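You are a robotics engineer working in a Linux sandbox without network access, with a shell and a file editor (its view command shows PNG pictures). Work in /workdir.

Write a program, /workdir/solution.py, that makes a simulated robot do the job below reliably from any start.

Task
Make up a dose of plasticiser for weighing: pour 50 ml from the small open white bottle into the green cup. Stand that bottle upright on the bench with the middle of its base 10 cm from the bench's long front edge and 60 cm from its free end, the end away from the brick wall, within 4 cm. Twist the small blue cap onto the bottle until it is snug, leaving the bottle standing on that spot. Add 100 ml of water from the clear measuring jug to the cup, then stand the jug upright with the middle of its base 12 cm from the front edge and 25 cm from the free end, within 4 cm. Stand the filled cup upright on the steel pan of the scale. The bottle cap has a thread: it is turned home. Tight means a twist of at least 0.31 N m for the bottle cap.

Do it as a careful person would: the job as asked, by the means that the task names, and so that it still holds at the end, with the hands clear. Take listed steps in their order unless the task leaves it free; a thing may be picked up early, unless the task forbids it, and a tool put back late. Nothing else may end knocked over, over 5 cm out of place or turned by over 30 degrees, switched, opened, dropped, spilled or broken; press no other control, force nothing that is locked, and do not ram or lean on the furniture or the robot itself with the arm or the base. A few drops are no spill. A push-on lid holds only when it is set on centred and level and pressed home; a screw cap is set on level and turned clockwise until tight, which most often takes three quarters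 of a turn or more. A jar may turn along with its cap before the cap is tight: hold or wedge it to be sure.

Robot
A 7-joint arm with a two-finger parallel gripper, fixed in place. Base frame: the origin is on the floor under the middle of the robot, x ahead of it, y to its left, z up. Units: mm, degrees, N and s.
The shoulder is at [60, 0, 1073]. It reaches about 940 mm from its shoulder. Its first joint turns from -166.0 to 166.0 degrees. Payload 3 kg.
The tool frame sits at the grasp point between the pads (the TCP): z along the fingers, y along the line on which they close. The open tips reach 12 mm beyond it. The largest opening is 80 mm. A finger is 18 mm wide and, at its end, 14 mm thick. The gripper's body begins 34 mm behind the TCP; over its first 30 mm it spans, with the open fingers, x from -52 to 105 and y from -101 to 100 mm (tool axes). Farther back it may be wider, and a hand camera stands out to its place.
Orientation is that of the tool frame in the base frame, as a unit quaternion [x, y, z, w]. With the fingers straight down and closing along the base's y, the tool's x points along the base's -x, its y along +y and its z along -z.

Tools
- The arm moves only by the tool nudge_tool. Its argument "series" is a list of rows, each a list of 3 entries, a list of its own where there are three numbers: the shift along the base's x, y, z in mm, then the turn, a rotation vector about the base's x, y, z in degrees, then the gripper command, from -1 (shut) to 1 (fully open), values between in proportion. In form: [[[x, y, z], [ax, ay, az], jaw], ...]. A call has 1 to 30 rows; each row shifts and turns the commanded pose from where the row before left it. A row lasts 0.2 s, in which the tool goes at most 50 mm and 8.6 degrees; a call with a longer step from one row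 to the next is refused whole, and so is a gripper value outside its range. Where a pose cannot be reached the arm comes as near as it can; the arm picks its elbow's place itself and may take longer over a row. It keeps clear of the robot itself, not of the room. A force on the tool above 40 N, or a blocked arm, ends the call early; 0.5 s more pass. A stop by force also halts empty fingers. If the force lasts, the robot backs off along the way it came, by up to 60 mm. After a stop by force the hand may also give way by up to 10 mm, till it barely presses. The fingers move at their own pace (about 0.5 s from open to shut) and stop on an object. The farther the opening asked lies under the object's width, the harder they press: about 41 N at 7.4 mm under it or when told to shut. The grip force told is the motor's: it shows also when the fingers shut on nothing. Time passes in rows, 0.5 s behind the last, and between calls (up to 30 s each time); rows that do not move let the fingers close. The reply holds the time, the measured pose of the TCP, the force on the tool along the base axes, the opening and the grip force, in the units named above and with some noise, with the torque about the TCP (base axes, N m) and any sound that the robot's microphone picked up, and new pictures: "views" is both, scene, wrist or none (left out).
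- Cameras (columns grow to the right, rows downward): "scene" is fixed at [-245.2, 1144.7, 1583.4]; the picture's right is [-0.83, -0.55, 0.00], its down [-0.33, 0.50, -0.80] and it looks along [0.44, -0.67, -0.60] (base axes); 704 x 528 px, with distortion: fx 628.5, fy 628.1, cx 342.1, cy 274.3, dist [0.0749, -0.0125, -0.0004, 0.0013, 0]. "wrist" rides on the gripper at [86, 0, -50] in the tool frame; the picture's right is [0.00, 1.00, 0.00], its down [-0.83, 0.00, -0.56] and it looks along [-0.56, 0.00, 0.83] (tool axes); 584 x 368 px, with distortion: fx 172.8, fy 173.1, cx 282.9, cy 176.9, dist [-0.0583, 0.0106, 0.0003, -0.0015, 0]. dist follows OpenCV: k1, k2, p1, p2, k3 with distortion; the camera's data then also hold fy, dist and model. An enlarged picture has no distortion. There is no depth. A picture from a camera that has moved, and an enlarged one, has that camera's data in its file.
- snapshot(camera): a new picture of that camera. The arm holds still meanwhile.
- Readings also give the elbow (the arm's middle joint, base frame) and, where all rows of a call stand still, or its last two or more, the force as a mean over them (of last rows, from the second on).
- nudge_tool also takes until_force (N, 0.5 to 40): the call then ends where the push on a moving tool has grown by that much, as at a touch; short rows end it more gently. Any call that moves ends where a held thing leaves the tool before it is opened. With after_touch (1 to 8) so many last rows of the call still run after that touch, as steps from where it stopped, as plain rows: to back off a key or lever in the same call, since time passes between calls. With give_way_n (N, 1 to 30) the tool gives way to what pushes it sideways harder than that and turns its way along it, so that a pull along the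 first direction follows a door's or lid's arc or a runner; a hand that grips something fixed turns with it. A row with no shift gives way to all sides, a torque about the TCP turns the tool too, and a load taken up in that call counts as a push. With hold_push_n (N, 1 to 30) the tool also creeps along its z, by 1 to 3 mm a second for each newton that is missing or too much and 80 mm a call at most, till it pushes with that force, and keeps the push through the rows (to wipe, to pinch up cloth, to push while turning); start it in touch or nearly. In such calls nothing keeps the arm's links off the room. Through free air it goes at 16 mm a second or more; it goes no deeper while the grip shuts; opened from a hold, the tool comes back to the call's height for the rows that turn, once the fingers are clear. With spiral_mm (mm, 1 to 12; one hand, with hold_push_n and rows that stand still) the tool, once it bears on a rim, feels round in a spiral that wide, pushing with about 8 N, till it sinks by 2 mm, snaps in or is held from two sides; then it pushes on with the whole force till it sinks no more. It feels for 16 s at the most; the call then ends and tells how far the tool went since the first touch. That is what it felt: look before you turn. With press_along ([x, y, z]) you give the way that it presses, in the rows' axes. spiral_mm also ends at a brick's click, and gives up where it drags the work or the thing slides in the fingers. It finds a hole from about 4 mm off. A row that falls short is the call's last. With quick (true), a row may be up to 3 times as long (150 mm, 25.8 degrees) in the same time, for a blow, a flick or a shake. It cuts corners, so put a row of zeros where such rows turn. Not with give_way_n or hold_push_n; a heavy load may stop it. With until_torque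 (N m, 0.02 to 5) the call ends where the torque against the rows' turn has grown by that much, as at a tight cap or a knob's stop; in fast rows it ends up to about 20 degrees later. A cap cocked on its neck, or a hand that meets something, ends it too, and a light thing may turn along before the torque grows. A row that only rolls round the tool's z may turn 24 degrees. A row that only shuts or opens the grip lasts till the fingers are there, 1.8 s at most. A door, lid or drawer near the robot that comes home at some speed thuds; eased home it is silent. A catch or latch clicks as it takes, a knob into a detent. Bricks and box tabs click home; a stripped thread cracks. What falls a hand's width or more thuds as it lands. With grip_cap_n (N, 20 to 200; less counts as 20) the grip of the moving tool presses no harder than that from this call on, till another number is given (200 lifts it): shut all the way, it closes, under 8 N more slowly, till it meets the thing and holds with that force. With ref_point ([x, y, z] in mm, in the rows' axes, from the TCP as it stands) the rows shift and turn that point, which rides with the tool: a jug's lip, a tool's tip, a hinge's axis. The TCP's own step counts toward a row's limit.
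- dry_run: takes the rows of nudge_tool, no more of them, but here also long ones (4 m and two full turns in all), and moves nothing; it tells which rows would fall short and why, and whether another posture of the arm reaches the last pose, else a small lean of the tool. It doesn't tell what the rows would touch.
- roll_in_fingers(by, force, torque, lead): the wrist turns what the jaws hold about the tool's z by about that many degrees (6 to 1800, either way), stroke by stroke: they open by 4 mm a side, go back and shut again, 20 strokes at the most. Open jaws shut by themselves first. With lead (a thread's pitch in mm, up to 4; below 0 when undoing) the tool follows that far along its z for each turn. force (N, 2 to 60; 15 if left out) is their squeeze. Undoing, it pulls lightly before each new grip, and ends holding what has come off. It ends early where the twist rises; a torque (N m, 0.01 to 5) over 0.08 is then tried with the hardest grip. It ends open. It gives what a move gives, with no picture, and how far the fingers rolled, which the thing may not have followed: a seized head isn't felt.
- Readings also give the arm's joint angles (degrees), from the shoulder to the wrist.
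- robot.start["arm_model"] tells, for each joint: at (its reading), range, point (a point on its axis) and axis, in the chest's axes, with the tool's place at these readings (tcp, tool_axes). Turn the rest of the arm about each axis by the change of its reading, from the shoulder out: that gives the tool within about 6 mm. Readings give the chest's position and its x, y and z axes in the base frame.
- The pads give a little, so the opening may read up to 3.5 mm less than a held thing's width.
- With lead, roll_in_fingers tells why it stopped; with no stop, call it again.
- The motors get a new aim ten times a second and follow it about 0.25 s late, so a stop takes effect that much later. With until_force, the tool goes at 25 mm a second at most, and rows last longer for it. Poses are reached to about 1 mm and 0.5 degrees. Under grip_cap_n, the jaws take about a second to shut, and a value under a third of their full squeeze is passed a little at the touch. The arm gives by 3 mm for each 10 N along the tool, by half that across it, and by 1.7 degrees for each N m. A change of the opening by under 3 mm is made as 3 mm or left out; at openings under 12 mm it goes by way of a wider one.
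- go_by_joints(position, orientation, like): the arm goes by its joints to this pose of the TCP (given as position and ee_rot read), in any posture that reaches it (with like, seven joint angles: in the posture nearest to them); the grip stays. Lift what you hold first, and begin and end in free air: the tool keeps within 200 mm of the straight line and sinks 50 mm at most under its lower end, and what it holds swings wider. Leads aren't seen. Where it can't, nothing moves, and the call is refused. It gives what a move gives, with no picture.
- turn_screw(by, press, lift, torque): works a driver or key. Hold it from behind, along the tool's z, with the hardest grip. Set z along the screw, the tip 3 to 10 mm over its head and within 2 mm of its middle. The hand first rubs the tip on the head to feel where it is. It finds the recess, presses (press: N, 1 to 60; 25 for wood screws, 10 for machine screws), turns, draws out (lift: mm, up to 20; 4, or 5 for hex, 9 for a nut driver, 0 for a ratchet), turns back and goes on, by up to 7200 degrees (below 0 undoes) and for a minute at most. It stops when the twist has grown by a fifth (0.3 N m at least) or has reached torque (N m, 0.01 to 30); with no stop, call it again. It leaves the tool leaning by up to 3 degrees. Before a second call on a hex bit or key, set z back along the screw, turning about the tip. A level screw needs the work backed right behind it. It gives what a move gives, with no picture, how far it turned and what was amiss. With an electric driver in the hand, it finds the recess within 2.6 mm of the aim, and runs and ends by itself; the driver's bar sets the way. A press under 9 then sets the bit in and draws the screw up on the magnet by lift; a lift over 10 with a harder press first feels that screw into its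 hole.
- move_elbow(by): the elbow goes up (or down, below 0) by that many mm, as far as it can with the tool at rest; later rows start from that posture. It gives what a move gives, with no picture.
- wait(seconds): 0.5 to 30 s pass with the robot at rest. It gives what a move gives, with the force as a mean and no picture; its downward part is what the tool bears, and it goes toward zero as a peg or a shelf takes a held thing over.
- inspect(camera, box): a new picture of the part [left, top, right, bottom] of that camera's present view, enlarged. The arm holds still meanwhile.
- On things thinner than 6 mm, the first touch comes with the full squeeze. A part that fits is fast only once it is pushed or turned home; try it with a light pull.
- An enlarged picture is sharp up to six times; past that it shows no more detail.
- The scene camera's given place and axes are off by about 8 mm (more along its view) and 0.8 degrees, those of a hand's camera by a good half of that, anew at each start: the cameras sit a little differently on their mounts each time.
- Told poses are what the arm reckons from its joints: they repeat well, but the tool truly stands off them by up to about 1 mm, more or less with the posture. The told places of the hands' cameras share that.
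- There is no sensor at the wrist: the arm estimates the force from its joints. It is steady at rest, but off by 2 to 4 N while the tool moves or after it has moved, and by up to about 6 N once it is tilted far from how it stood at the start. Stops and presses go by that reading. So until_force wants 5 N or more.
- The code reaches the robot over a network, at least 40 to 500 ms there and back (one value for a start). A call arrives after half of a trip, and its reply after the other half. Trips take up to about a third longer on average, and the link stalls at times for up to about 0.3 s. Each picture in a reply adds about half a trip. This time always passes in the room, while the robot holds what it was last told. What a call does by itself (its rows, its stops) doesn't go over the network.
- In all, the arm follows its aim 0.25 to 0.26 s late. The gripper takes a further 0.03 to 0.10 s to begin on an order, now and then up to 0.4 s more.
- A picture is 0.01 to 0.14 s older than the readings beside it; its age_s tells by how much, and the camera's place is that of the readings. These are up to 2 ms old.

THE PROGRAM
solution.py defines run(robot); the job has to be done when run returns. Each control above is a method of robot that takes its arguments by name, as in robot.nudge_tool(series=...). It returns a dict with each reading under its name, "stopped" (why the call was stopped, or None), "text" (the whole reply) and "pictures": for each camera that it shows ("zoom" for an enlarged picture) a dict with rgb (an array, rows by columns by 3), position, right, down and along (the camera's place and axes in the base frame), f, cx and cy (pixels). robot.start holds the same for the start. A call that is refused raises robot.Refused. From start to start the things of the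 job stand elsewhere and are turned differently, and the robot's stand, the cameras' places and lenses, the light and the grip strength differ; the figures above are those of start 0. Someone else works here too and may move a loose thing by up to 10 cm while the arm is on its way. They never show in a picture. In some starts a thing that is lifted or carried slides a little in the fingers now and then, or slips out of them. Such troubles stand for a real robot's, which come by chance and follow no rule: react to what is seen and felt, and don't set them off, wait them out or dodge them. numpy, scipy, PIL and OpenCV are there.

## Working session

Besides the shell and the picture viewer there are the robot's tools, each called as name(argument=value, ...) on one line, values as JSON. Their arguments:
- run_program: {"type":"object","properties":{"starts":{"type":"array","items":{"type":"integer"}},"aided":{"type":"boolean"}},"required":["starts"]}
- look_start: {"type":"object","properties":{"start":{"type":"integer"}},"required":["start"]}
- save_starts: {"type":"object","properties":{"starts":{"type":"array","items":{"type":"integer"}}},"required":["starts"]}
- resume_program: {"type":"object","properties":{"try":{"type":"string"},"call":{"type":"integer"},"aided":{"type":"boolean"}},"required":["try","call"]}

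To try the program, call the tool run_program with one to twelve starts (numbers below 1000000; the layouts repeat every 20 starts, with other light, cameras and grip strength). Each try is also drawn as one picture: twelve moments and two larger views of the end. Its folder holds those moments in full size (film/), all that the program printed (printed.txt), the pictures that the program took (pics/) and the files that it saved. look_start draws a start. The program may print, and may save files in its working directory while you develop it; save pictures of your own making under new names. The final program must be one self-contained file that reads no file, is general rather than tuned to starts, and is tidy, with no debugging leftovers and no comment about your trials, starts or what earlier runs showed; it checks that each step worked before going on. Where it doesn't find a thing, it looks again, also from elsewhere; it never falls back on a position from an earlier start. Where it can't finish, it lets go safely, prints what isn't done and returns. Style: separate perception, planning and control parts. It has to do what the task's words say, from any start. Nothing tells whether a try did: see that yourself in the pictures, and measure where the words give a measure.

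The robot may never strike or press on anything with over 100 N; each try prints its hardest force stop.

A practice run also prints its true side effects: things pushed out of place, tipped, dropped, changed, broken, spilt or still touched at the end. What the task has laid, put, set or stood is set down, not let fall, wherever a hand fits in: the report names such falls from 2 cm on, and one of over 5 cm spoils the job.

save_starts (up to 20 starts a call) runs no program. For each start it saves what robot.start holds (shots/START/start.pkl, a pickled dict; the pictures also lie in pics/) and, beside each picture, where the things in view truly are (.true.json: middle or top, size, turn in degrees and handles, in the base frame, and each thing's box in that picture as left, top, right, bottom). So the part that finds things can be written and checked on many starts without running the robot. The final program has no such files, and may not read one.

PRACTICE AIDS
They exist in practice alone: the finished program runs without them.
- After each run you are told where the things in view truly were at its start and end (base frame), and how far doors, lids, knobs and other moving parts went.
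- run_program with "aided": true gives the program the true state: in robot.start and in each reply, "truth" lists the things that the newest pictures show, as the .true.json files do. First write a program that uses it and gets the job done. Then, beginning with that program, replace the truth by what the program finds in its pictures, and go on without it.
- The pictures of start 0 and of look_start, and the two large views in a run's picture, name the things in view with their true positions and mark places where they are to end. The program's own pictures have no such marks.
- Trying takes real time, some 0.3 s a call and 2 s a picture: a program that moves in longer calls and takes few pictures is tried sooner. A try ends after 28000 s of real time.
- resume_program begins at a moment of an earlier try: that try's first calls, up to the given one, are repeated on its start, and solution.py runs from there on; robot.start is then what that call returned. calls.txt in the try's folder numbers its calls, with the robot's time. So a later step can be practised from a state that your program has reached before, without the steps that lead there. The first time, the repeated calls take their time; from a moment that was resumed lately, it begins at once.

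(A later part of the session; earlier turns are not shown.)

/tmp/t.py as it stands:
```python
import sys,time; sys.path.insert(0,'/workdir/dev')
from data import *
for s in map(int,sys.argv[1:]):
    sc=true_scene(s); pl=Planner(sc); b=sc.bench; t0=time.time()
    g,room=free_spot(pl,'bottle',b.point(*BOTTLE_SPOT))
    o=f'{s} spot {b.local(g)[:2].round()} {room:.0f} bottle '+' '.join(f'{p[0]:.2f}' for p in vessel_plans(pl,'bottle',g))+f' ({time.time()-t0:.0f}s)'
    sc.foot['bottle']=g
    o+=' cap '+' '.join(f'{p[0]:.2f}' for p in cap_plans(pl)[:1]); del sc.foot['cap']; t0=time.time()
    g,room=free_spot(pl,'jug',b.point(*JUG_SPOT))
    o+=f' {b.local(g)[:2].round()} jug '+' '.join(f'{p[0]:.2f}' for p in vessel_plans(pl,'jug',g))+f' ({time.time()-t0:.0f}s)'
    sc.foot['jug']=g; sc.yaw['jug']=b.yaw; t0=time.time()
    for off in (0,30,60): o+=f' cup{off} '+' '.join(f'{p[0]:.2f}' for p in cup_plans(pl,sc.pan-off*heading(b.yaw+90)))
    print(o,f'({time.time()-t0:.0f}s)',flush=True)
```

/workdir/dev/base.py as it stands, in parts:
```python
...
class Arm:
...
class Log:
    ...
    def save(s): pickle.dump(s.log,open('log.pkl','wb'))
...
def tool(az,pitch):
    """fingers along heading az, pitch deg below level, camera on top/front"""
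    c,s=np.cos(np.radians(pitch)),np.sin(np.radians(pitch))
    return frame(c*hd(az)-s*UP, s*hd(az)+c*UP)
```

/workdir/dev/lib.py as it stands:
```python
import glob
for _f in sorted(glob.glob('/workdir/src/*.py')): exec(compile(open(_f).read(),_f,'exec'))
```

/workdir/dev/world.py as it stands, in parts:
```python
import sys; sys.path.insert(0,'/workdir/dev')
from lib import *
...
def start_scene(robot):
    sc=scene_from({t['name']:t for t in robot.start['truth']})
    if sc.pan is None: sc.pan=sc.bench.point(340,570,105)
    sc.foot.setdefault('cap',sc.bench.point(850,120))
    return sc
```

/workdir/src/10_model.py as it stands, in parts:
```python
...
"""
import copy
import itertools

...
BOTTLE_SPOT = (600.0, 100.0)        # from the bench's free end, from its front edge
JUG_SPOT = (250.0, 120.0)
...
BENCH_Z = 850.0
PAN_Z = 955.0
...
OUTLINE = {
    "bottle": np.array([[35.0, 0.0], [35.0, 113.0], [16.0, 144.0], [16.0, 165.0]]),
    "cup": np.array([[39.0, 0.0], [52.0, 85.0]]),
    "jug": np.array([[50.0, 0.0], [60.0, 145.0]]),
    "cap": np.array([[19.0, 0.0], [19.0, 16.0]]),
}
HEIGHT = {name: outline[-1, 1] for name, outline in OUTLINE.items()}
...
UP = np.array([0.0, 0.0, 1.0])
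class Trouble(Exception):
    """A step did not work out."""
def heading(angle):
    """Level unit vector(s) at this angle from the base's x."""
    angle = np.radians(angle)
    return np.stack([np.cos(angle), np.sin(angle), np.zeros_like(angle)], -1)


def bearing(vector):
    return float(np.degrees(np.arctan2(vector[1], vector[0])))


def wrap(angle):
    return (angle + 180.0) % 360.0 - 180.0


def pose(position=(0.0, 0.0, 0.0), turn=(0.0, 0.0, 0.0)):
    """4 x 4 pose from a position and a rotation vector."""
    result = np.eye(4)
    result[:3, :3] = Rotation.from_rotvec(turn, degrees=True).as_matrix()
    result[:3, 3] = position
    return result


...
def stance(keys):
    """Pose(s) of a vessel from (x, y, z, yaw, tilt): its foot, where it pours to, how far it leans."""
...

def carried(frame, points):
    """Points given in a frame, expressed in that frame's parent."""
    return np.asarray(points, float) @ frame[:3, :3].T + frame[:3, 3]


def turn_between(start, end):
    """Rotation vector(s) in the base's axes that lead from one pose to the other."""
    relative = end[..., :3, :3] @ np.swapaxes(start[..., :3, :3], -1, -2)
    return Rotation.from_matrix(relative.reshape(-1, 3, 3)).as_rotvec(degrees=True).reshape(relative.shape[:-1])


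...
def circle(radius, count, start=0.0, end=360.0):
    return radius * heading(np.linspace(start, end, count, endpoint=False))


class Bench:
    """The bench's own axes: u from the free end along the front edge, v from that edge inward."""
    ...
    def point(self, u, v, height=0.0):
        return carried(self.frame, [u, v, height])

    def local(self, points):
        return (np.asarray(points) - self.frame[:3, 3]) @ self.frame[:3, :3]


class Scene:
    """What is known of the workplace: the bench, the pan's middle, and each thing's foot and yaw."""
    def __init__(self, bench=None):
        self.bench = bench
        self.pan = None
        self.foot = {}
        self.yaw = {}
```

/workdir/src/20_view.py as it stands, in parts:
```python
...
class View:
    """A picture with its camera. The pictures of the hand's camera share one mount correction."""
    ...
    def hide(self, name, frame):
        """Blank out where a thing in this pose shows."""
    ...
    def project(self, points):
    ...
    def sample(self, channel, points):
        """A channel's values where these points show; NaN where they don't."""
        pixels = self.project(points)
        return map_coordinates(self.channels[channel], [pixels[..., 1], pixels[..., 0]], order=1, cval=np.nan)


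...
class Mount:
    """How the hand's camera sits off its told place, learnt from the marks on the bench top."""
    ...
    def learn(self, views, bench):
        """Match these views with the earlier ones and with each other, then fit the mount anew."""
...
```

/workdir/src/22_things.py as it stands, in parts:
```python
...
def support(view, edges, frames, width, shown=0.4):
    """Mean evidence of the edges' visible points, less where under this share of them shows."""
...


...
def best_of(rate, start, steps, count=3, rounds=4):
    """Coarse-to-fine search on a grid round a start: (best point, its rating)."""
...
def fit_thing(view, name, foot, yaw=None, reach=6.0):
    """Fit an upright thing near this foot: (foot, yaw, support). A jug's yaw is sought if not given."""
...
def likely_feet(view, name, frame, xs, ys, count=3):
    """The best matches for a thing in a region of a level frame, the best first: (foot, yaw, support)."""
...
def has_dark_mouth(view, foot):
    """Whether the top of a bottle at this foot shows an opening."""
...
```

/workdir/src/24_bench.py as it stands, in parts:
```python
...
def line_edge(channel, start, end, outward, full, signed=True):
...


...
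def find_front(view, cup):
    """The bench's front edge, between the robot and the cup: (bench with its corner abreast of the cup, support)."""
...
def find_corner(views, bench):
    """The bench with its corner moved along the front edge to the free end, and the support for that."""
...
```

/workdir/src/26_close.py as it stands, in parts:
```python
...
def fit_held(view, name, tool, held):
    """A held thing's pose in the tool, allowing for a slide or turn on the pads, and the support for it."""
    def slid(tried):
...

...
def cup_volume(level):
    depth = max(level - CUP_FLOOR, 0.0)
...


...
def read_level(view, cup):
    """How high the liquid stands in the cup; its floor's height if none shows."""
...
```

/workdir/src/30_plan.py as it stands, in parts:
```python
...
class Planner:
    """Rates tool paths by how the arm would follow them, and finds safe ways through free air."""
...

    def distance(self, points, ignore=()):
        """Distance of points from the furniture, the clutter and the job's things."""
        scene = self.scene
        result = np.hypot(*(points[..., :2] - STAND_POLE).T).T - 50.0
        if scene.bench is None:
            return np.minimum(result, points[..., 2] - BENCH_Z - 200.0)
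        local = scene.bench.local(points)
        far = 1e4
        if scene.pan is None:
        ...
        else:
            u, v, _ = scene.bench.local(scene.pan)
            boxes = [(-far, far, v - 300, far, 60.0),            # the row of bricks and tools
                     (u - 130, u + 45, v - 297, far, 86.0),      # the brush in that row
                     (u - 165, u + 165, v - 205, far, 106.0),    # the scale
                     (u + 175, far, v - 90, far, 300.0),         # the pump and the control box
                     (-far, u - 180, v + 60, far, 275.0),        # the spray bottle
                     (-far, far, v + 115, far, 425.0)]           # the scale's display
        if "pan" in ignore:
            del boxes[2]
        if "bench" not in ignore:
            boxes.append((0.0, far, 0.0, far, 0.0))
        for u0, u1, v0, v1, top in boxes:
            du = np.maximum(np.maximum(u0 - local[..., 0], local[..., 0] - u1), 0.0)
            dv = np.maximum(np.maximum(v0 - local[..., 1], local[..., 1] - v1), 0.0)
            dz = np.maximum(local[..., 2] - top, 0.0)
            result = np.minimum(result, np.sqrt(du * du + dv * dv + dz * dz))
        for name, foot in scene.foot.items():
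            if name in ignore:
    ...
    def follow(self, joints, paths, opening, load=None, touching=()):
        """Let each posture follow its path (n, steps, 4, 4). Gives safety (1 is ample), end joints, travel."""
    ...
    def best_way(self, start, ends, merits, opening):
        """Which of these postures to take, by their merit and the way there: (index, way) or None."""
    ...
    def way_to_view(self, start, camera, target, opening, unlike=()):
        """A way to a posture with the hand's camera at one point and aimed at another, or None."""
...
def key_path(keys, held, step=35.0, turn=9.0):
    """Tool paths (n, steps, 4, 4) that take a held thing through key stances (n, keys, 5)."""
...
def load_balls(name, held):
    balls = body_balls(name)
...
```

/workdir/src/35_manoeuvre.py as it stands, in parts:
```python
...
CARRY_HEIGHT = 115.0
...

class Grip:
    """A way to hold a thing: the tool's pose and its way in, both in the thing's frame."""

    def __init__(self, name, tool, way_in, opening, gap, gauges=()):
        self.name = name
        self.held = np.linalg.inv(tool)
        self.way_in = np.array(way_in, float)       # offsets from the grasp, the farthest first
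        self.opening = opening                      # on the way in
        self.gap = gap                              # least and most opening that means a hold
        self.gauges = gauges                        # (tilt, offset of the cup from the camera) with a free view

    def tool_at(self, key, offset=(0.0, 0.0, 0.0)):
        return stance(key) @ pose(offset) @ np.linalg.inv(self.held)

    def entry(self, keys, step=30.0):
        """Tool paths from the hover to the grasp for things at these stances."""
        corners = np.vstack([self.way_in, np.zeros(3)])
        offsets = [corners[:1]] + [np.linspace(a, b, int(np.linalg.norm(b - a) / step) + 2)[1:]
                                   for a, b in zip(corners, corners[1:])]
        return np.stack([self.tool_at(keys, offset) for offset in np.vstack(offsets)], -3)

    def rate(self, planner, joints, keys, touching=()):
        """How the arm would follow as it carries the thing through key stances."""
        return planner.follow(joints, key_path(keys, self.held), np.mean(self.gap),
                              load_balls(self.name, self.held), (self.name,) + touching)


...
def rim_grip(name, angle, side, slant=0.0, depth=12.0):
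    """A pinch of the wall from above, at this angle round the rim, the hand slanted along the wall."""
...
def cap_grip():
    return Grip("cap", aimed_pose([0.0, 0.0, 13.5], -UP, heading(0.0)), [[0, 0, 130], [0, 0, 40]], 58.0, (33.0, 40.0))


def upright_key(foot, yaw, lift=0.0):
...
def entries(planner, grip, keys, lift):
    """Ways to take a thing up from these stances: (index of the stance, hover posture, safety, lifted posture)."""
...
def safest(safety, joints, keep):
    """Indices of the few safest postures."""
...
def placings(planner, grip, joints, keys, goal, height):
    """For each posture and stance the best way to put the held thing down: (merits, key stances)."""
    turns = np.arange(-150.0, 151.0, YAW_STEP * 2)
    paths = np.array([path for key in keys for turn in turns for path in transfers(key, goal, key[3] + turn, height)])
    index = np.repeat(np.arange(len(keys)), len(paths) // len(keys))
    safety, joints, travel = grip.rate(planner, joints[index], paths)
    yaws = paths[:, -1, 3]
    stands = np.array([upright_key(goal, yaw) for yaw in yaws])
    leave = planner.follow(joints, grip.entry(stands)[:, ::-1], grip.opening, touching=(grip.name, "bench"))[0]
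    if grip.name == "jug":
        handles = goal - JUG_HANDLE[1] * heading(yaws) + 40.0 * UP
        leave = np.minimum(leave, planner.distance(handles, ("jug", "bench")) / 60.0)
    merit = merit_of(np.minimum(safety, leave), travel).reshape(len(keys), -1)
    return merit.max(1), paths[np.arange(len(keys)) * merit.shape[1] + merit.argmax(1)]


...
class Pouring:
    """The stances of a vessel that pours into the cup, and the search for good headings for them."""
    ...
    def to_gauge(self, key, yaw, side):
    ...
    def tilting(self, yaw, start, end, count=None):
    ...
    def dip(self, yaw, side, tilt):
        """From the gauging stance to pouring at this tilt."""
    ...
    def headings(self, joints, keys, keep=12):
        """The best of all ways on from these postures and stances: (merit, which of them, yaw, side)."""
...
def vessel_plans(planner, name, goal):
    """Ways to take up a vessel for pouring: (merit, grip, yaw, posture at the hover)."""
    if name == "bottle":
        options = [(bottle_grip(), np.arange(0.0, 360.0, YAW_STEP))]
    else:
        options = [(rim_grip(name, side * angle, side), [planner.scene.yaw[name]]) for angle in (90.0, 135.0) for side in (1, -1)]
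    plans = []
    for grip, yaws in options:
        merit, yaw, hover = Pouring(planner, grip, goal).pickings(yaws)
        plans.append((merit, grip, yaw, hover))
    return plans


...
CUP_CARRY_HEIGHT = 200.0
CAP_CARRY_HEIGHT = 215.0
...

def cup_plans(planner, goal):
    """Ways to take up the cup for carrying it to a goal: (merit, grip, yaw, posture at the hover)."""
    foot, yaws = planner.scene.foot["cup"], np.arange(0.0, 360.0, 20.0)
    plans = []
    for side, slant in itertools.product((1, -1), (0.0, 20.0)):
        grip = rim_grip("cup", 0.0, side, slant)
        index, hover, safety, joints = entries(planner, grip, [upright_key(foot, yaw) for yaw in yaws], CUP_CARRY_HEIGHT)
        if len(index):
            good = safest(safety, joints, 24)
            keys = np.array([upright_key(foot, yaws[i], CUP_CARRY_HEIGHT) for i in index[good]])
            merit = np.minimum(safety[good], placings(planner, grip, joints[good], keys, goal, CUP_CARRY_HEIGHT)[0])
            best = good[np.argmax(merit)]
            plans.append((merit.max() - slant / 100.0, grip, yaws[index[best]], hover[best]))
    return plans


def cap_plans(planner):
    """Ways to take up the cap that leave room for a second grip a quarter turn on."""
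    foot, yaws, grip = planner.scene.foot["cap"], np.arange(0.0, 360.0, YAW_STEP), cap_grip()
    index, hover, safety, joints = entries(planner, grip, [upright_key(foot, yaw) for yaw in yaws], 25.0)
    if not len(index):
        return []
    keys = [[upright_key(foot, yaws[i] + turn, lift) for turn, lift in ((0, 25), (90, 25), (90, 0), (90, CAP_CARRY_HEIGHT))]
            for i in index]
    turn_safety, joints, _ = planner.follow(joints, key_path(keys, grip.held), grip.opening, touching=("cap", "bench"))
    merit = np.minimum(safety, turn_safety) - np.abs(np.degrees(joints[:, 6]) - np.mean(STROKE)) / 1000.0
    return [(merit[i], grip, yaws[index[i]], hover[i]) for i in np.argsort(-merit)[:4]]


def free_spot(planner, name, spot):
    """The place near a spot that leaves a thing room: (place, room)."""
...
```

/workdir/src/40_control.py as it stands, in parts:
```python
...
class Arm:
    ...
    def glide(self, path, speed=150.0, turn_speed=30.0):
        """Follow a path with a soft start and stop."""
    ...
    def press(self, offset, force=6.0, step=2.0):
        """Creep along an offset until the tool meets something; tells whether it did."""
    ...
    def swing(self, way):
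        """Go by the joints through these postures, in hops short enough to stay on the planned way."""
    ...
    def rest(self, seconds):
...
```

```bash
cd /workdir && python3 - <<'E'
p='/workdir/src/30_plan.py'; s=open(p).read()
s=s.replace('''    def distance(self, points, ignore=()):''','''    def without(self, name):
        """A planner for when this thing has left its place."""
        scene = copy.copy(self.scene)
        scene.foot = {other: foot for other, foot in scene.foot.items() if other != name}
        return Planner(scene)

    def distance(self, points, ignore=()):''')
s=s.replace('''        if "pan" in ignore:
            del boxes[2]
''','''        boxes.append((-far, -300.0, -far, far, far))             # the rack beyond the free end
''')
open(p,'w').write(s)
p='/workdir/src/35_manoeuvre.py'; s=open(p).read()
s=s.replace('''        return planner.follow(joints, key_path(keys, self.held), np.mean(self.gap),
                              load_balls(self.name, self.held), (self.name,) + touching)''','''        return planner.without(self.name).follow(joints, key_path(keys, self.held), np.mean(self.gap),
                                                 load_balls(self.name, self.held), touching)''')
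s=s.replace('''    leave = planner.follow(joints, grip.entry(stands)[:, ::-1], grip.opening, touching=(grip.name, "bench"))[0]''','''    leave = planner.without(grip.name).follow(joints, grip.entry(stands)[:, ::-1], grip.opening, touching=("bench",))[0]''')
a=s.index("def cup_plans"); b=s.index("def cap_plans")
s=s[:a]+'''def cup_plans(planner, goals):
    """Ways to take up the cup for one of these goals, the first liked best: (merit, grip, yaw, hover posture, goal)."""
    foot, yaws = planner.scene.foot["cup"], np.arange(0.0, 360.0, 20.0)
    plans = []
    for slant, side in itertools.product((0.0, 20.0), (1, -1)):
        grip = rim_grip("cup", 0.0, side, slant)
        index, hover, safety, joints = entries(planner, grip, [upright_key(foot, yaw) for yaw in yaws], CUP_CARRY_HEIGHT)
        if not len(index):
            continue
        good = safest(safety, joints, 24)
        keys = np.array([upright_key(foot, yaws[i], CUP_CARRY_HEIGHT) for i in index[good]])
        for goal in goals:
            merit = np.minimum(safety[good], placings(planner, grip, joints[good], keys, goal, CUP_CARRY_HEIGHT)[0])
            best = good[np.argmax(merit)]
            liking = 1.0 - slant / 70.0 - np.linalg.norm(goal - goals[0]) / 200.0
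            plans.append((merit.max() * liking, grip, yaws[index[best]], hover[best], goal))
            if merit.max() > 0.9:
                break
        if max(plan[0] for plan in plans) > 0.72:
            break
    return plans


'''+s[b:]
s=s.replace("plans.append((merit, grip, yaw, hover))","plans.append((merit, grip, yaw, hover, goal))").replace('"""Ways to take up a vessel for pouring: (merit, grip, yaw, posture at the hover)."""','"""Ways to take up a vessel for pouring: (merit, grip, yaw, hover posture, goal)."""')
s=s.replace("[[0, 0, 130], [0, 0, 40]]","[[0, 0, 90], [0, 0, 35]]")
s=s.replace("for turn, lift in ((0, 25), (90, 25), (90, 0), (90, CAP_CARRY_HEIGHT))]","for turn, lift in ((0, 25), (90, 25), (90, 0), (90, 60))]")
s=s.replace("return [(merit[i], grip, yaws[index[i]], hover[i]) for i in","return [(merit[i], grip, yaws[index[i]], hover[i], None) for i in")
open(p,'w').write(s)
E
sed -i "s/for off in (0,30,60): .*/p=max(cup_plans(pl,[sc.pan-off*heading(b.yaw+90) for off in (0,20,40,55)]),key=lambda p:p[0]); o+=f' cup {p[0]:.2f} off {np.linalg.norm(p[4]-sc.pan):.0f} slant {p[1].way_in[-1].round()}'/" /tmp/t.py
export OMP_NUM_THREADS=1; (python3 /tmp/t.py 0 1 2 3 4 5 6 7 8 9 > /tmp/o1 2>&1 &  python3 /tmp/t.py 10 11 12 13 14 15 16 17 18 19 > /tmp/o2 2>&1; wait); cat /tmp/o1 /tmp/o2
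```

```text
0 spot [600. 100.] 40 bottle 0.95 (1s) cap 1.00 [250. 120.] jug 0.96 0.51 0.36 0.96 (2s) cup 0.78 off 40 slant [ 5. -0. 35.] (1s)
1 spot [600. 100.] 71 bottle 0.95 (1s) cap 1.00 [250. 120.] jug 0.84 0.95 0.93 0.95 (2s) cup 0.87 off 20 slant [ 5. -0. 35.] (1s)
2 spot [600. 100.] 83 bottle 0.95 (1s) cap 1.00 [250. 120.] jug 0.94 0.95 0.88 0.95 (2s) cup 0.88 off 20 slant [ 5. -0. 35.] (0s)
3 spot [600. 100.] 43 bottle 0.95 (1s) cap 1.00 [250. 120.] jug 0.93 0.35 0.67 0.95 (2s) cup 0.71 off 55 slant [ 5. -0. 35.] (5s)
4 spot [600. 100.] 37 bottle 0.96 (1s) cap 1.00 [250. 120.] jug 0.45 0.16 0.17 0.57 (2s) cup 0.98 off 0 slant [ 5. -0. 35.] (0s)
5 spot [600. 100.] 36 bottle 0.95 (1s) cap 1.00 [250. 120.] jug 0.76 0.50 0.35 0.96 (2s) cup 0.84 off 20 slant [ 5. -0. 35.] (1s)
6 spot [600. 100.] 40 bottle 0.96 (1s) cap 1.00 [250. 120.] jug 0.19 0.35 0.34 0.95 (2s) cup 0.97 off 0 slant [ 5. -0. 35.] (0s)
7 spot [600. 100.] 40 bottle 0.95 (1s) cap 1.00 [250. 120.] jug 0.93 0.35 0.34 0.95 (2s) cup 0.75 off 40 slant [ 5. -0. 35.] (1s)
8 spot [600. 100.] 40 bottle 0.96 (1s) cap 1.00 [250. 120.] jug 0.83 0.35 0.34 0.95 (2s) cup 0.78 off 40 slant [ 5. -0. 35.] (1s)
9 spot [600. 100.] 43 bottle 0.96 (1s) cap 1.00 [250. 120.] jug 0.46 0.35 0.38 0.94 (2s) cup 0.96 off 0 slant [ 5. -0. 35.] (0s)
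10 spot [600. 100.] 36 bottle 0.96 (1s) cap 1.00 [250. 120.] jug 0.94 0.26 0.14 -0.08 (2s) cup 0.97 off 0 slant [ 5. -0. 35.] (0s)
11 spot [610.  90.] 37 bottle 0.96 (1s) cap 1.00 [250. 120.] jug 0.74 -0.17 0.10 -0.28 (2s) cup 0.98 off 0 slant [ 5. -0. 35.] (0s)
12 spot [600. 100.] 48 bottle 0.95 (1s) cap 1.00 [250. 120.] jug 0.96 0.57 0.64 0.88 (3s) cup 0.87 off 20 slant [ 5. -0. 35.] (1s)
13 spot [600. 100.] 40 bottle 0.95 (1s) cap 1.00 [250. 120.] jug 0.96 0.62 0.48 0.96 (2s) cup 0.78 off 40 slant [ 5. -0. 35.] (1s)
14 spot [600. 100.] 43 bottle 0.96 (1s) cap 1.00 [250. 120.] jug 0.92 0.94 0.78 0.96 (2s) cup 0.77 off 40 slant [ 5. -0. 35.] (1s)
15 spot [600. 100.] 49 bottle 0.92 (1s) cap 1.00 [250. 120.] jug -0.50 0.22 0.33 0.48 (2s) cup 0.85 off 20 slant [ 5. -0. 35.] (0s)
16 spot [600. 100.] 48 bottle 0.96 (1s) cap 1.00 [250. 120.] jug 0.96 0.53 0.65 0.96 (2s) cup 0.87 off 20 slant [ 5. -0. 35.] (1s)
17 spot [600. 100.] 40 bottle 0.95 (1s) cap 1.00 [250. 120.] jug 0.96 0.48 0.32 0.96 (2s) cup 0.78 off 40 slant [ 5. -0. 35.] (1s)
18 spot [600. 100.] 40 bottle 0.96 (1s) cap 1.00 [250. 120.] jug -0.21 0.29 0.24 0.92 (2s) cup 0.96 off 0 slant [ 5. -0. 35.] (0s)
19 spot [600. 100.] 42 bottle 0.96 (1s) cap 1.00 [250. 120.] jug -0.40 0.26 0.21 0.83 (2s) cup 0.97 off 0 slant [ 5. -0. 35.] (0s)
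```

```bash
cd /workdir && python3 - <<'E'
p='/workdir/src/35_manoeuvre.py'; s=open(p).read()
s=s.replace('''

class Grip:''','''
# A way to take a thing up: how good it is, the grip, the thing's yaw, the posture at the hover, where it is to go.
Plan = collections.namedtuple("Plan", "merit grip yaw hover goal")


class Grip:''')
s=s.replace("plans.append((merit, grip, yaw, hover, goal))","plans.append(Plan(merit, grip, yaw, hover, goal))").replace('"""Ways to take up a vessel for pouring: (merit, grip, yaw, hover posture, goal)."""','"""Ways to take up a vessel for pouring."""')
s=s.replace("plans.append((merit.max() * liking,","plans.append(Plan(merit.max() * liking,").replace(", the first liked best: (merit, grip, yaw, hover posture, goal).",", the first liked best.").replace("max(plan[0] for","max(plan.merit for")
s=s.replace("return [(merit[i], grip,","return [Plan(merit[i], grip,")
open(p,'w').write(s)
p='/workdir/src/10_model.py'; s=open(p).read()
s=s.replace("import copy\n","import collections\nimport copy\n")
open(p,'w').write(s)
E
cat > src/45_observer.py <<'E'


class Observer:
    """Takes the hand's camera to where it can see, and keeps the scene up to date."""

    LOOK_HEIGHT = 370.0
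    ALONG_THE_BENCH = (250.0, 500.0, 750.0, 1000.0)

    def __init__(self, arm, planner):
        self.arm, self.planner, self.scene = arm, planner, planner.scene
        self.mount = Mount()
        self.camera = self.view_of(arm.robot.start["pictures"]["wrist"])
        self.in_tool = np.linalg.inv(arm.tool) @ self.camera.told
        self.yaws = []

    def view_of(self, picture):
        return View(picture, self.mount, self.arm.tool, self.arm.gap)

    def wide(self):
        return self.view_of(self.arm.robot.snapshot(camera="wrist")["pictures"]["wrist"])

    def enlarged(self, low, high):
        size = np.array(self.camera.hidden.shape[::-1])
        half = np.clip((np.clip(high, 0, size) - np.clip(low, 0, size)) / 2.0, size / 12.0, size / 2.0)
        middle = np.clip((np.clip(high, 0, size) + np.clip(low, 0, size)) / 2.0, half, size - half)
        box = np.round(np.r_[middle - half, middle + half]).astype(int).tolist()
        return self.view_of(self.arm.robot.inspect(camera="wrist", box=box)["pictures"]["zoom"])

    def doubled(self):
        """The middle of the picture, twice as large."""
        size = np.array(self.camera.hidden.shape[::-1])
        return self.enlarged(size * 0.24, size * 0.74)

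    def close_up(self, points):
        self.camera.told = self.arm.tool @ self.in_tool
        pixels = self.camera.project(points)
        return self.enlarged(pixels.min(0) - 4.0, pixels.max(0) + 4.0)

    def close_up_of(self, name, foot, margin=16.0):
        extra = 40.0 * (name == "jug")
        return self.close_up(np.vstack([foot + circle(radius + margin + extra * (height > 0.0), 12) + height * UP
                                        for radius, height in OUTLINE[name]]))

    def go_to_view(self, camera, target):
        """Aim the camera at a target, turned otherwise than for the last looks; tells whether it could."""
        way = self.planner.way_to_view(self.arm.joints, camera, target, self.arm.gap, self.yaws[-3:])
        if way is not None:
            self.arm.swing(way)
            self.yaws.append(bearing((self.arm.tool @ self.in_tool)[:3, 1]))
        return way is not None

    def go_over(self, place, height=LOOK_HEIGHT):
        """Look down on a place, from nearer to the robot if it must be."""
        inward = heading(bearing(ARM_FOOT - place))
        return any(self.go_to_view(place + (height + rise) * UP + back * inward, place)
                   for rise, back in ((0.0, 0.0), (0.0, 90.0), (60.0, -60.0), (0.0, 180.0)))

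    # ---- the things of the job

    def confirm(self, name, foot, yaw=None, reach=8.0, held=None):
        """Take a close look where a thing should stand and note it if it does."""
        view = self.close_up_of(name, foot)
        if held is not None:
            view.hide(*held)
        foot, yaw, rating = fit_thing(view, name, foot, yaw, reach)
        seen = rating > LEAST_SUPPORT[name] and (name != "bottle" or self.scene.capped or has_dark_mouth(view, foot))
        if seen:
            self.scene.foot[name], self.scene.yaw[name] = foot, yaw
        return seen

    def spot(self, name, view=None, held=None):
        """Seek a thing from where the arm is; tells whether it was seen."""
        scene = self.scene
        if name in scene.foot and self.confirm(name, scene.foot[name], held=held):
            return True
        view = view or self.wide()
        if held is not None:
            view.hide(*held)
        frame = scene.bench.frame if scene.bench else pose(BENCH_Z * UP)
        x, y, _ = carried(np.linalg.inv(frame), view.eye)
        ys = np.arange(10.0, 340.0, 2.0) if scene.bench else np.arange(y - 350.0, y + 350.0, 2.0)
        found = likely_feet(view, name, frame, np.arange(x - 350.0, x + 350.0, 2.0), ys)
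        return any(self.confirm(name, foot, reach=12.0, held=held)
                   for foot, _, rating in found if rating > 0.6 * LEAST_SUPPORT[name])

    def locate(self, name):
        """Find a thing from above: where it was last seen, else anywhere along the bench."""
        scene = self.scene
        places = [scene.bench.point(u, 140.0) for u in self.ALONG_THE_BENCH]
        if name in scene.foot:
            places = [scene.foot[name]] + sorted(places, key=lambda place: np.linalg.norm(place - scene.foot[name]))
        for place in places:
            if self.go_over(place) and self.spot(name):
                if np.linalg.norm(scene.foot[name] - place) < 60.0 or not self.go_over(scene.foot[name]) or self.spot(name):
                    return scene.foot[name]
        raise Trouble(f"the {name} is not to be seen")

    def check_others(self, name):
        """Follow up the other things in view that no longer stand where they stood."""
        view = self.wide()
        for other, foot in list(self.scene.foot.items()):
            shows = np.isfinite(view.sample("light", foot + circle(40.0, 8) + HEIGHT[other] * UP)).all()
            if other != name and shows and fit_thing(view, other, foot, self.scene.yaw.get(other))[2] < LEAST_SUPPORT[other]:
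                self.spot(other, view)

    # ---- the first look round

    def find_cup(self):
        """Bring the camera over the cup, led by the start pictures or else by a look round."""
        level, span = pose(BENCH_Z * UP), np.arange(-900.0, 1000.0, 6.0)
        found = [each for view in (View(self.arm.robot.start["pictures"]["scene"]), self.camera)
                 for each in likely_feet(view, "cup", level, span, span)]
        places = [foot for foot, _, rating in sorted(found, key=lambda each: -each[2])[:2] if rating > 0.4]
        around = bearing(self.arm.tool[:3, 3] - ARM_FOOT) + np.array([0.0, 50.0, -50.0, 100.0, -100.0])
        places += list(ARM_FOOT * [1.0, 1.0, 0.0] + BENCH_Z * UP + 430.0 * heading(around))
        for place in places:
            if self.go_over(place, 420.0) and self.spot("cup"):
                if np.linalg.norm(self.scene.foot["cup"] - place) < 100.0 or self.go_over(self.scene.foot["cup"], 420.0):
                    return
        raise Trouble("the cup is not to be seen")

    def find_bench(self):
        """Find the front edge from over the cup and follow it to the free end. Gives the pictures taken."""
        cup, views = self.scene.foot["cup"], []
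        for _ in range(3):
            views += [self.doubled(), self.wide()]
            bench, rating = find_front(views[-1], cup)
            if rating > 0.4:
                break
            self.go_over(cup, 450.0)
        else:
            raise Trouble("the bench's front edge is not to be seen")
        self.scene.bench = Bench(bench.point(-900.0, 0.0), bench.yaw)
        for along in (-260.0, -400.0, -150.0, -520.0):
            if self.go_over(bench.point(along, 140.0), 390.0):
                views += [self.doubled(), self.wide()]
                corner, rating = find_corner(views[-1:], bench)
                if rating > 0.53:
                    self.scene.bench = corner
                    return views
        raise Trouble("the bench's free end is not to be seen")

    def find_pan(self):
        bench = self.scene.bench
        for u, v, height in ((340.0, 260.0, 430.0), (450.0, 290.0, 440.0), (260.0, 230.0, 470.0)):
            if self.go_to_view(bench.point(u, v, height), bench.point(u, 520.0, PAN_Z - BENCH_Z)):
                pan, rating = find_pan([self.wide()], bench)
                if rating > 0.6:
                    self.scene.pan = pan
                    return
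        raise Trouble("the scale's pan is not to be seen")

    def survey(self):
        """Find the bench, the pan and all things of the job, and learn how the camera sits."""
        scene = self.scene
        self.find_cup()
        views = self.find_bench()
        self.mount.learn(views[::2], scene.bench)
        self.spot("jug", views[-1])
        self.find_pan()
        for u, height in ((760.0, 390.0), (580.0, 310.0)):
            if self.go_over(scene.bench.point(u, 130.0), height):
                views += [self.doubled(), self.wide()]
                self.mount.learn(views[-2:-1], scene.bench)
                for name in ("bottle", "cap"):
                    if name not in scene.foot:
                        self.spot(name, views[-1])
        scene.bench = refit_bench(views[1::2], scene.bench)
        for name in ("jug", "cap", "bottle"):
            if name not in scene.foot:
                self.locate(name)
E
cat >> src/24_bench.py <<'E'


def refit_bench(views, bench):
    """The bench's corner and yaw that fit its edges best in all these pictures."""
    edges = [line_edge("tan", [10.0, 0.0, 0.0], [900.0, 0.0, 0.0], [0.0, -1.0, 0.0], 0.5),
             line_edge("tan", [0.0, 10.0, 0.0], [0.0, 330.0, 0.0], [-1.0, 0.0, 0.0], 0.5)]

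    def frames(tried):
        return np.array([bench.frame @ pose([u, v, 0.0], [0.0, 0.0, turn]) for u, v, turn in tried])

    best, _ = best_of(lambda tried: sum(support(view, edges, frames(tried), 3.0, 1.0) for view in views),
                      np.zeros(3), [3.0, 3.0, 0.3], 6, 3)
    return Bench(frames([best])[0, :3, 3], bench.yaw + best[2])
E
sed -i 's/        self.yaw = {}$/        self.yaw = {}\n        self.capped = False/' src/10_model.py
cat > src/50_job.py <<'E'


# ======================================================================================
# The job
# ======================================================================================


class Lost(Trouble):
    """The thing is no longer in the fingers."""


class Handler:
    """Takes things up and puts them down, checking by eye and by touch."""

    def __init__(self, arm, observer, planner):
        self.arm, self.observer, self.planner, self.scene = arm, observer, planner, planner.scene
        self.grip = None        # how the hand holds something, if it does
        self.key = None         # that thing's stance

    def pick(self, name, planning):
        """Find a thing, take it up in the best way that planning offers and give that plan."""
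        for _ in range(5):
            self.observer.locate(name)
            self.observer.check_others(name)
            plans = [plan for plan in planning() if plan.hover is not None]
            choice = plans and self.planner.best_way(self.arm.joints, np.array([plan.hover for plan in plans]),
                                                     np.array([plan.merit for plan in plans]), self.arm.gap)
            if not choice:
                continue
            plan = plans[choice[0]]
            self.arm.grip(plan.grip.opening)
            self.arm.swing(choice[1])
            if self.take(plan.grip, plan.yaw):
                return plan
        raise Trouble(f"the {name} could not be taken up")

    def take(self, grip, yaw):
        """From the hover go in, grip and lift a little; back out if the thing has moved or isn't held."""
        arm, name = self.arm, grip.name
        planned, passed = self.scene.foot[name], []
        for offset in grip.way_in:
            passed.append(grip.tool_at(upright_key(self.scene.foot[name], yaw), offset))
            arm.glide(passed[-1], 120.0)
            seen = self.observer.confirm(name, self.scene.foot[name], yaw if name == "jug" else None)
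            if not seen or np.linalg.norm(self.scene.foot[name] - planned) > 9.0:
                break
            yaw = yaw + wrap(self.scene.yaw[name] - yaw) if name == "jug" else yaw
        else:
            key = upright_key(self.scene.foot[name], yaw)
            arm.glide(grip.tool_at(key, grip.way_in[-1]))
            if not arm.press(grip.tool_at(key)[:3, 3] - arm.aim[:3, 3], 9.0, 4.0) and self.close_on(grip, key):
                return True
            arm.grip(grip.opening)
        arm.glide(np.array(passed[::-1]), 120.0)
        return False

    def close_on(self, grip, key):
        """Shut the fingers and try the hold with a small lift."""
        self.arm.grip(SHUT)
        if not grip.gap[0] <= self.arm.gap <= grip.gap[1]:
            return False
        self.grip, self.key = grip, key
        try:
            self.carry([key + [0.0, 0.0, 12.0, 0.0, 0.0]], 30.0)
        except Lost:
            return False
        del self.scene.foot[grip.name]
        return True

    def carry(self, keys, speed=130.0, turn_speed=28.0):
        """Take the held thing through key stances."""
        keys = np.array([self.key] + list(keys))
        try:
            self.arm.glide(key_path(keys[None], self.grip.held, 20.0, 4.0)[0], speed, turn_speed)
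            self.key = keys[-1]
        except Trouble:
            self.key = key_of(self.arm.tool @ self.grip.held, self.key[3])
            raise
        finally:
            self.check_hold()

    def check_hold(self):
        if self.arm.gap < self.grip.gap[0]:
            name, self.grip = self.grip.name, None
            self.scene.foot[name] = np.r_[self.key[:2], BENCH_Z]
            raise Lost(f"the {name} slipped out of the fingers")

    @property
    def held(self):
        """The held thing's name and its present pose."""
        return self.grip.name, self.arm.tool @ self.grip.held

    def watch_hold(self):
        """Look how the thing sits in the fingers and allow for any slide. Tells whether it has slid."""
        name, frame = self.held
        top = [circle(radius + 14.0, 12) + height * UP for radius, height in OUTLINE[name][-2 - (name == "bottle"):]]
        view = self.observer.close_up(carried(frame, np.vstack(top[name in ("jug", "cup"):])))
        held, rating = fit_held(view, name, self.arm.tool, self.grip.held)
        print("   held", name, round(rating, 2), (held @ np.linalg.inv(self.grip.held))[:3, 3].round(1), turn_between(self.grip.held, held).round(1))
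        return False

    def put_down(self, goal, height):
        """Carry the held thing to a goal, set it down and draw the hand back."""
        arm, grip = self.arm, self.grip
        merits, paths = placings(self.planner, grip, arm.joints[None], self.key[None], goal, height)
        if merits[0] < 0.0:
            raise Trouble(f"there is no free way for the {grip.name}")
        self.carry(paths[0, 1:])
        self.watch_hold()
        self.set_down(goal[2])

    def set_down(self, level):
        """Lower the held thing until it stands, let go and draw the hand back."""
        arm, grip = self.arm, self.grip
        self.carry([np.r_[self.key[:2], level + 14.0, self.key[3], 0.0]], 50.0)
        if not arm.press(-30.0 * UP, 8.0, 1.5):
            raise Trouble(f"the {grip.name} found nothing to stand on")
        foot = np.r_[(arm.tool @ grip.held)[:2, 3], level]
        arm.grip(grip.opening)
        self.scene.foot[grip.name], self.scene.yaw[grip.name] = foot, self.key[3]
        self.grip = None
        turned = stance(upright_key(np.zeros(3), self.key[3]))
        arm.glide(np.array([pose(carried(turned, offset)) @ arm.aim for offset in grip.way_in[::-1]]), 100.0)
E
python3 - <<'E'
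p='/workdir/src/10_model.py'; s=open(p).read()
s=s.replace('''def carried(frame''','''def key_of(frame, yaw):
    """The stance nearest to a pose, its yaw taken near a given one."""
    yaw = yaw + wrap(bearing(frame[:3, 1]) - 90.0 - yaw)
    return np.r_[frame[:3, 3], yaw, np.degrees(np.arctan2(frame[:3, 2] @ heading(yaw), frame[2, 2]))]


def carried(frame''')
open(p,'w').write(s)
E
cat > solution.py <<'E'
import sys,traceback
sys.path.insert(0,'/workdir/dev')
from world import *
from base import Log
np.set_printoptions(precision=2,suppress=True,linewidth=200)
def run(robot):
    robot=Log(robot)
    try: go(robot)
    except Exception: print(traceback.format_exc()[-900:])
    finally: robot.save()
def go(robot):
    arm=Arm(robot); sc=Scene(); pl=Planner(sc); ob=Observer(arm,pl); h=Handler(arm,ob,pl)
    ob.survey(); T=start_scene(robot)
    print('t',arm.reading['t'],'mount',ob.mount.error,'bench',T.bench.local(sc.bench.point(0,0))[:2],wrap(sc.bench.yaw-T.bench.yaw),{k:(v-T.foot[k])[:2] for k,v in sc.foot.items()},(sc.pan-T.pan)[:2])
    for name,spot,tilts in (('bottle',BOTTLE_SPOT,[70,74,77,80,82,84,85,85,86,87]),('jug',JUG_SPOT,[55,60,64,67,70,72,72,74,76])):
        goal=free_spot(pl,name,sc.bench.point(*spot))[0]
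        plan=h.pick(name,lambda:vessel_plans(pl,name,goal)); h.watch_hold()
        h.carry([h.key*[1,1,0,1,1]+[0,0,BENCH_Z+CARRY_HEIGHT,0,0]])
        P=Pouring(pl,h.grip,goal); m,_,yaw,side=P.headings(arm.joints[None],h.key[None])
        h.carry(P.to_gauge(h.key,yaw,side)[1:])
        def gauge():
            h.watch_hold()
            ok=ob.confirm('cup',sc.foot['cup'],held=h.held if name=='bottle' else None)
            v=ob.close_up_of('cup',sc.foot['cup'],4.); c,_,r=fit_thing(v,'cup',sc.foot['cup']); l=read_level(v,c)
            print('  gauge',ok,c,round(r,2),round(l,2),round(cup_volume(l),1),'t',arm.reading['t'],'call',len(robot.log)); return cup_volume(l)
        v0=gauge()
        for tilt in tilts:
            path=P.dip(yaw,side,tilt-5); h.carry(path[1:]); h.carry(P.tilting(yaw,tilt-5,tilt),turn_speed=8.)
            F=[]
            for _ in range(7): arm.rest(1.); F.append(arm.reading['force'][2]); txt=arm.reading['text']
            ob.wide()
            h.carry(P.tilting(yaw,tilt,tilt-5)+path[::-1])
            print(name,tilt,[ (r.get('mean force') or r['force'])[2] for n,k,r in robot.log[-12:] if n=='wait'])
            if gauge()-v0>(48 if name=='bottle' else 98): break
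        h.put_down(goal,CARRY_HEIGHT)
        ob.locate('cup'); ob.locate(name); print('placed',sc.bench.local(sc.foot[name]))
    print(txt)
    plan=h.pick('cup',lambda:cup_plans(pl,[sc.pan-o*heading(sc.bench.yaw+90) for o in (0,20,40,55)])); h.watch_hold()
    h.put_down(plan.goal,CUP_CARRY_HEIGHT)
    b=sc.bench; ob.go_to_view(b.point(340,330,400),b.point(340,700,300)); ob.doubled()
    print('t',arm.reading['t'])
E
python3 -c "
import sys; sys.path.insert(0,'dev')
import lib"
```

```text
(no output)
```

run_program(starts=[21,26], aided=true)

```text
start 21: the program ran to its end; ended at 328 s after 214 calls; force stops 0; side effects: none; picture: runs/015_start21/film.png
truly, at the start (base frame, mm): plasticiser bottle middle [594.0, 405.0, 932.0], turned 170.0 degrees; mixing cup middle [307.0, 422.0, 893.0], turned -81.0 degrees; front of the bench top [750.0, 390.0, 850.0], turned 0.0 degrees; measuring jug middle [89.0, 440.0, 922.0], turned -15.0 degrees; bench scale pan top [190.0, 842.0, 955.0], turned 0.0 degrees; scrubbing brush middle [147.0, 582.0, 892.0], turned 2.0 degrees; masonry sponge middle [320.0, 582.0, 873.0]; bench scale tare button middle [250.0, 678.0, 914.0], slid to -0.0 (shut 0.0, open 2.0); mortar dropping middle [450.0, 582.0, 861.0], turned 100.0 degrees; bench scale middle [190.0, 822.0, 1060.0], turned 0.0 degrees
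truly, at the end (base frame, mm): plasticiser bottle middle [457.0, 359.0, 932.0], turned -160.0 degrees; mixing cup middle [307.0, 422.0, 893.0], turned -81.0 degrees; front of the bench top [750.0, 390.0, 850.0], turned 0.0 degrees; measuring jug middle [89.0, 440.0, 922.0], turned -15.0 degrees; scrubbing brush middle [147.0, 582.0, 892.0], turned 2.0 degrees; bench scale tare button middle [250.0, 678.0, 914.0], slid to -0.0 (shut 0.0, open 2.0); masonry sponge middle [320.0, 582.0, 873.0]; wire brush middle [-65.0, 697.0, 870.0], turned 93.0 degrees; bench scale middle [190.0, 822.0, 1060.0], turned 0.0 degrees; mortar dropping middle [450.0, 582.0, 861.0], turned 100.0 degrees
truly, parts that move: bench scale tare button slides from 0 (shut) to 2 (open) mm: -0 at the start, -0 to -0 on the way, -0 at the end; mortar pump slides from 0 (shut) to 35 (open) mm: -0 at the start, -0 to -0 on the way, -0 at the end; power isolator turns from -90 (shut) to 0 (open) degrees: 0 at the start, 0 to 0 on the way, 0 at the end; belt direction switch turns from -40 (shut) to 40 (open) degrees: 40 at the start, 40 to 40 on the way, 40 at the end; stop button slides from 0 (shut) to 5 (open) mm: -0 at the start, -0 to -0 on the way, -0 at the end; start button slides from 0 (shut) to 5 (open) mm: -0 at the start, -0 to -0 on the way, -0 at the end; count reset button slides from 0 (shut) to 5 (open) mm: -0 at the start, -0 to -0 on the way, -0 at the end
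t 38.0 mount [ 2.49  4.76  5.72 -0.69  0.45  0.26] bench [ 5.76 -6.57] 0.5256799610511962 {'cup': array([-8.97, -4.59]), 'bottle': array([ 7.28, -3.93]), 'cap': array([10.99,  7.65]), 'jug': array([0.64, 0.54])} [-14.47  -9.26]
   held bottle 0.47 [ 1.   1.3 -2.3] [0. 2. 0.]
   held bottle 0.3 [ 0.6 -0.9 -7.7] [  0.  -14.5   0. ]
  gauge True [306.58 421.67 850.  ] 0.38 2.5 0.0 t 68.6 call 56
bottle 70 [-4.25, -4.26, -4.26, -4.24, -4.26, -4.26, -4.25]
   held bottle 0.3 [ -2.   -0.9 -12. ] [ 0. -9.  0.]
  gauge True [306.79 422.   850.  ] 0.41 2.5 0.0 t 92.0 call 70
bottle 74 [-4.11, -4.11, -4.11, -4.11, -4.11, -4.11, -4.12]
   held bottle 0.26 [-0.8 -1.1  0.1] [0.  0.8 0. ]
  gauge True [306.55 421.86 850.  ] 0.41 2.5 0.0 t 115.6 call 84
bottle 77 [-4.14, -4.15, -4.15, -4.15, -4.14, -4.14, -4.15]
   held bottle 0.31 [-0.2  0.9 -4.6] [ 0. -0.  0.]
  gauge True [306.55 421.82 850.  ] 0.41 2.5 0.0 t 139.5 call 98
bottle 80 [-4.99, -4.98, -4.98, -4.97, -4.97, -4.97, -4.98]
   held bottle 0.24 [-15.1   0.3  -2.2] [  0.  -10.4   0. ]
  gauge True [306.92 421.83 850.  ] 0.4 2.5 0.0 t 163.7 call 112
bottle 82 [-2.68, -2.67, -2.65, -2.64, -2.65, -2.63, -2.62]
   held bottle 0.25 [-14.2   0.8  -2. ] [ 0.  -8.8  0. ]
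  gauge True [306.71 421.91 850.  ] 0.4 7.15 19.8 t 188.0 call 126
bottle 84 [-3.96, -3.91, -3.88, -3.87, -3.87, -3.85, -3.83]
   held bottle 0.24 [-13.2   0.7  -2.4] [ 0.  -6.9  0. ]
  gauge True [306.49 421.8  850.  ] 0.4 11.0 36.9 t 212.5 call 140
bottle 85 [-5.09, -5.04, -5.0, -5.0, -4.99, -4.97, -4.96]
   held bottle 0.24 [-12.4   0.7   1.5] [ 0.  -3.3  0. ]
  gauge True [306.83 421.85 850.  ] 0.39 14.2 51.4 t 236.8 call 154
   held bottle 0.3 [-8.2 -0.2  0.8] [0. 2. 0.]
placed [602.5  100.72   0.  ]
Traceback (most recent call last):
  File "solution.py", line 8, in run
    try: go(robot)
         ~~^^^^^^^
  File "solution.py", line 17, in go
    plan=h.pick(name,lambda:vessel_plans(pl,name,goal)); h.watch_hold()
  File "/workdir/src/50_job.py", line 35, in pick
    raise Trouble(f"the {name} could not be taken up")
lib.Trouble: the jug could not be taken up

start 26: the program ran to its end; ended at 45 s after 39 calls; force stops 0; side effects: spilled 6 ml or g; something was spilt; picture: runs/015_start26/film.png
truly, at the start (base frame, mm): plasticiser bottle middle [484.0, 329.0, 932.0], turned -120.0 degrees; mixing cup middle [230.0, 340.0, 893.0], turned 0.0 degrees; front of the bench top [650.0, 340.0, 850.0], turned 0.0 degrees; measuring jug middle [85.0, 340.0, 922.0], turned 0.0 degrees; bench scale pan top [90.0, 780.0, 955.0], turned 0.0 degrees; mortar dropping middle [350.0, 520.0, 861.0], turned 100.0 degrees; bottle cap middle [600.0, 330.0, 858.0], turned 0.0 degrees; half brick middle [470.0, 555.0, 878.0], turned 8.0 degrees; masonry sponge middle [220.0, 520.0, 873.0]
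truly, at the end (base frame, mm): plasticiser bottle middle [466.0, 337.0, 932.0], turned 178.0 degrees; mixing cup middle [230.0, 340.0, 893.0], turned 0.0 degrees; front of the bench top [650.0, 340.0, 850.0], turned 0.0 degrees; measuring jug middle [85.0, 340.0, 922.0], turned 0.0 degrees; bench scale pan top [90.0, 780.0, 955.0], turned 0.0 degrees; bottle cap middle [600.0, 330.0, 858.0], turned 0.0 degrees; half brick middle [470.0, 555.0, 878.0], turned 8.0 degrees; mortar dropping middle [350.0, 520.0, 861.0], turned 100.0 degrees; face brick middle [660.0, 565.0, 878.0], turned -4.0 degrees; masonry sponge middle [220.0, 520.0, 873.0]; jointing iron middle [593.0, 675.0, 864.0], turned 178.0 degrees
truly, parts that move: bench scale tare button slides from 0 (shut) to 2 (open) mm: -0 at the start, -0 to -0 on the way, -0 at the end; mortar pump slides from 0 (shut) to 35 (open) mm: -0 at the start, -0 to -0 on the way, -0 at the end; belt direction switch turns from -40 (shut) to 40 (open) degrees: 40 at the start, 40 to 40 on the way, 40 at the end; power isolator turns from -90 (shut) to 0 (open) degrees: 0 at the start, 0 to 0 on the way, 0 at the end
t 19.5 mount [ 2.87 -2.37  1.53  0.69 -0.09 -0.  ] bench [-3.61 -2.97] 0.2963097791212874 {'cup': array([ 7.6 , -1.48]), 'jug': array([1.16, 0.22]), 'bottle': array([0.52, 0.42]), 'cap': array([1.19, 0.41])} [ 0.83 -1.19]
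   held bottle 0.55 [0.2 0.  3. ] [0. 2. 0.]
^^^^^^^^^^^^^^^^^^^^^^^^^^^^^^^^^^^^^^^^^^^^^^^^^^^^^^^^^^^^^^^^^
  File "/workdir/src/40_control.py", line 58, in glide
    raise Trouble(f"a move was cut short ({cut})")
lib.Trouble: a move was cut short (stopped in row 6: the held thing left the tool; the commanded pose is now the measured one)

During handling of the above exception, another exception occurred:

Traceback (most recent call last):
  File "solution.py", line 8, in run
    try: go(robot)
         ~~^^^^^^^
  File "solution.py", line 18, in go
    h.carry([h.key*[1,1,0,1,1]+[0,0,BENCH_Z+CARRY_HEIGHT,0,0]])
    ~~~~~~~^^^^^^^^^^^^^^^^^^^^^^^^^^^^^^^^^^^^^^^^^^^^^^^^^^^^
  File "/workdir/src/50_job.py", line 80, in carry
    self.check_hold()
    ~~~~~~~~~~~~~~~^^
  File "/workdir/src/50_job.py", line 86, in check_hold
    raise Lost(f"the {name} slipped out of the fingers")
lib.Lost: the bottle slipped out of the fingers
```

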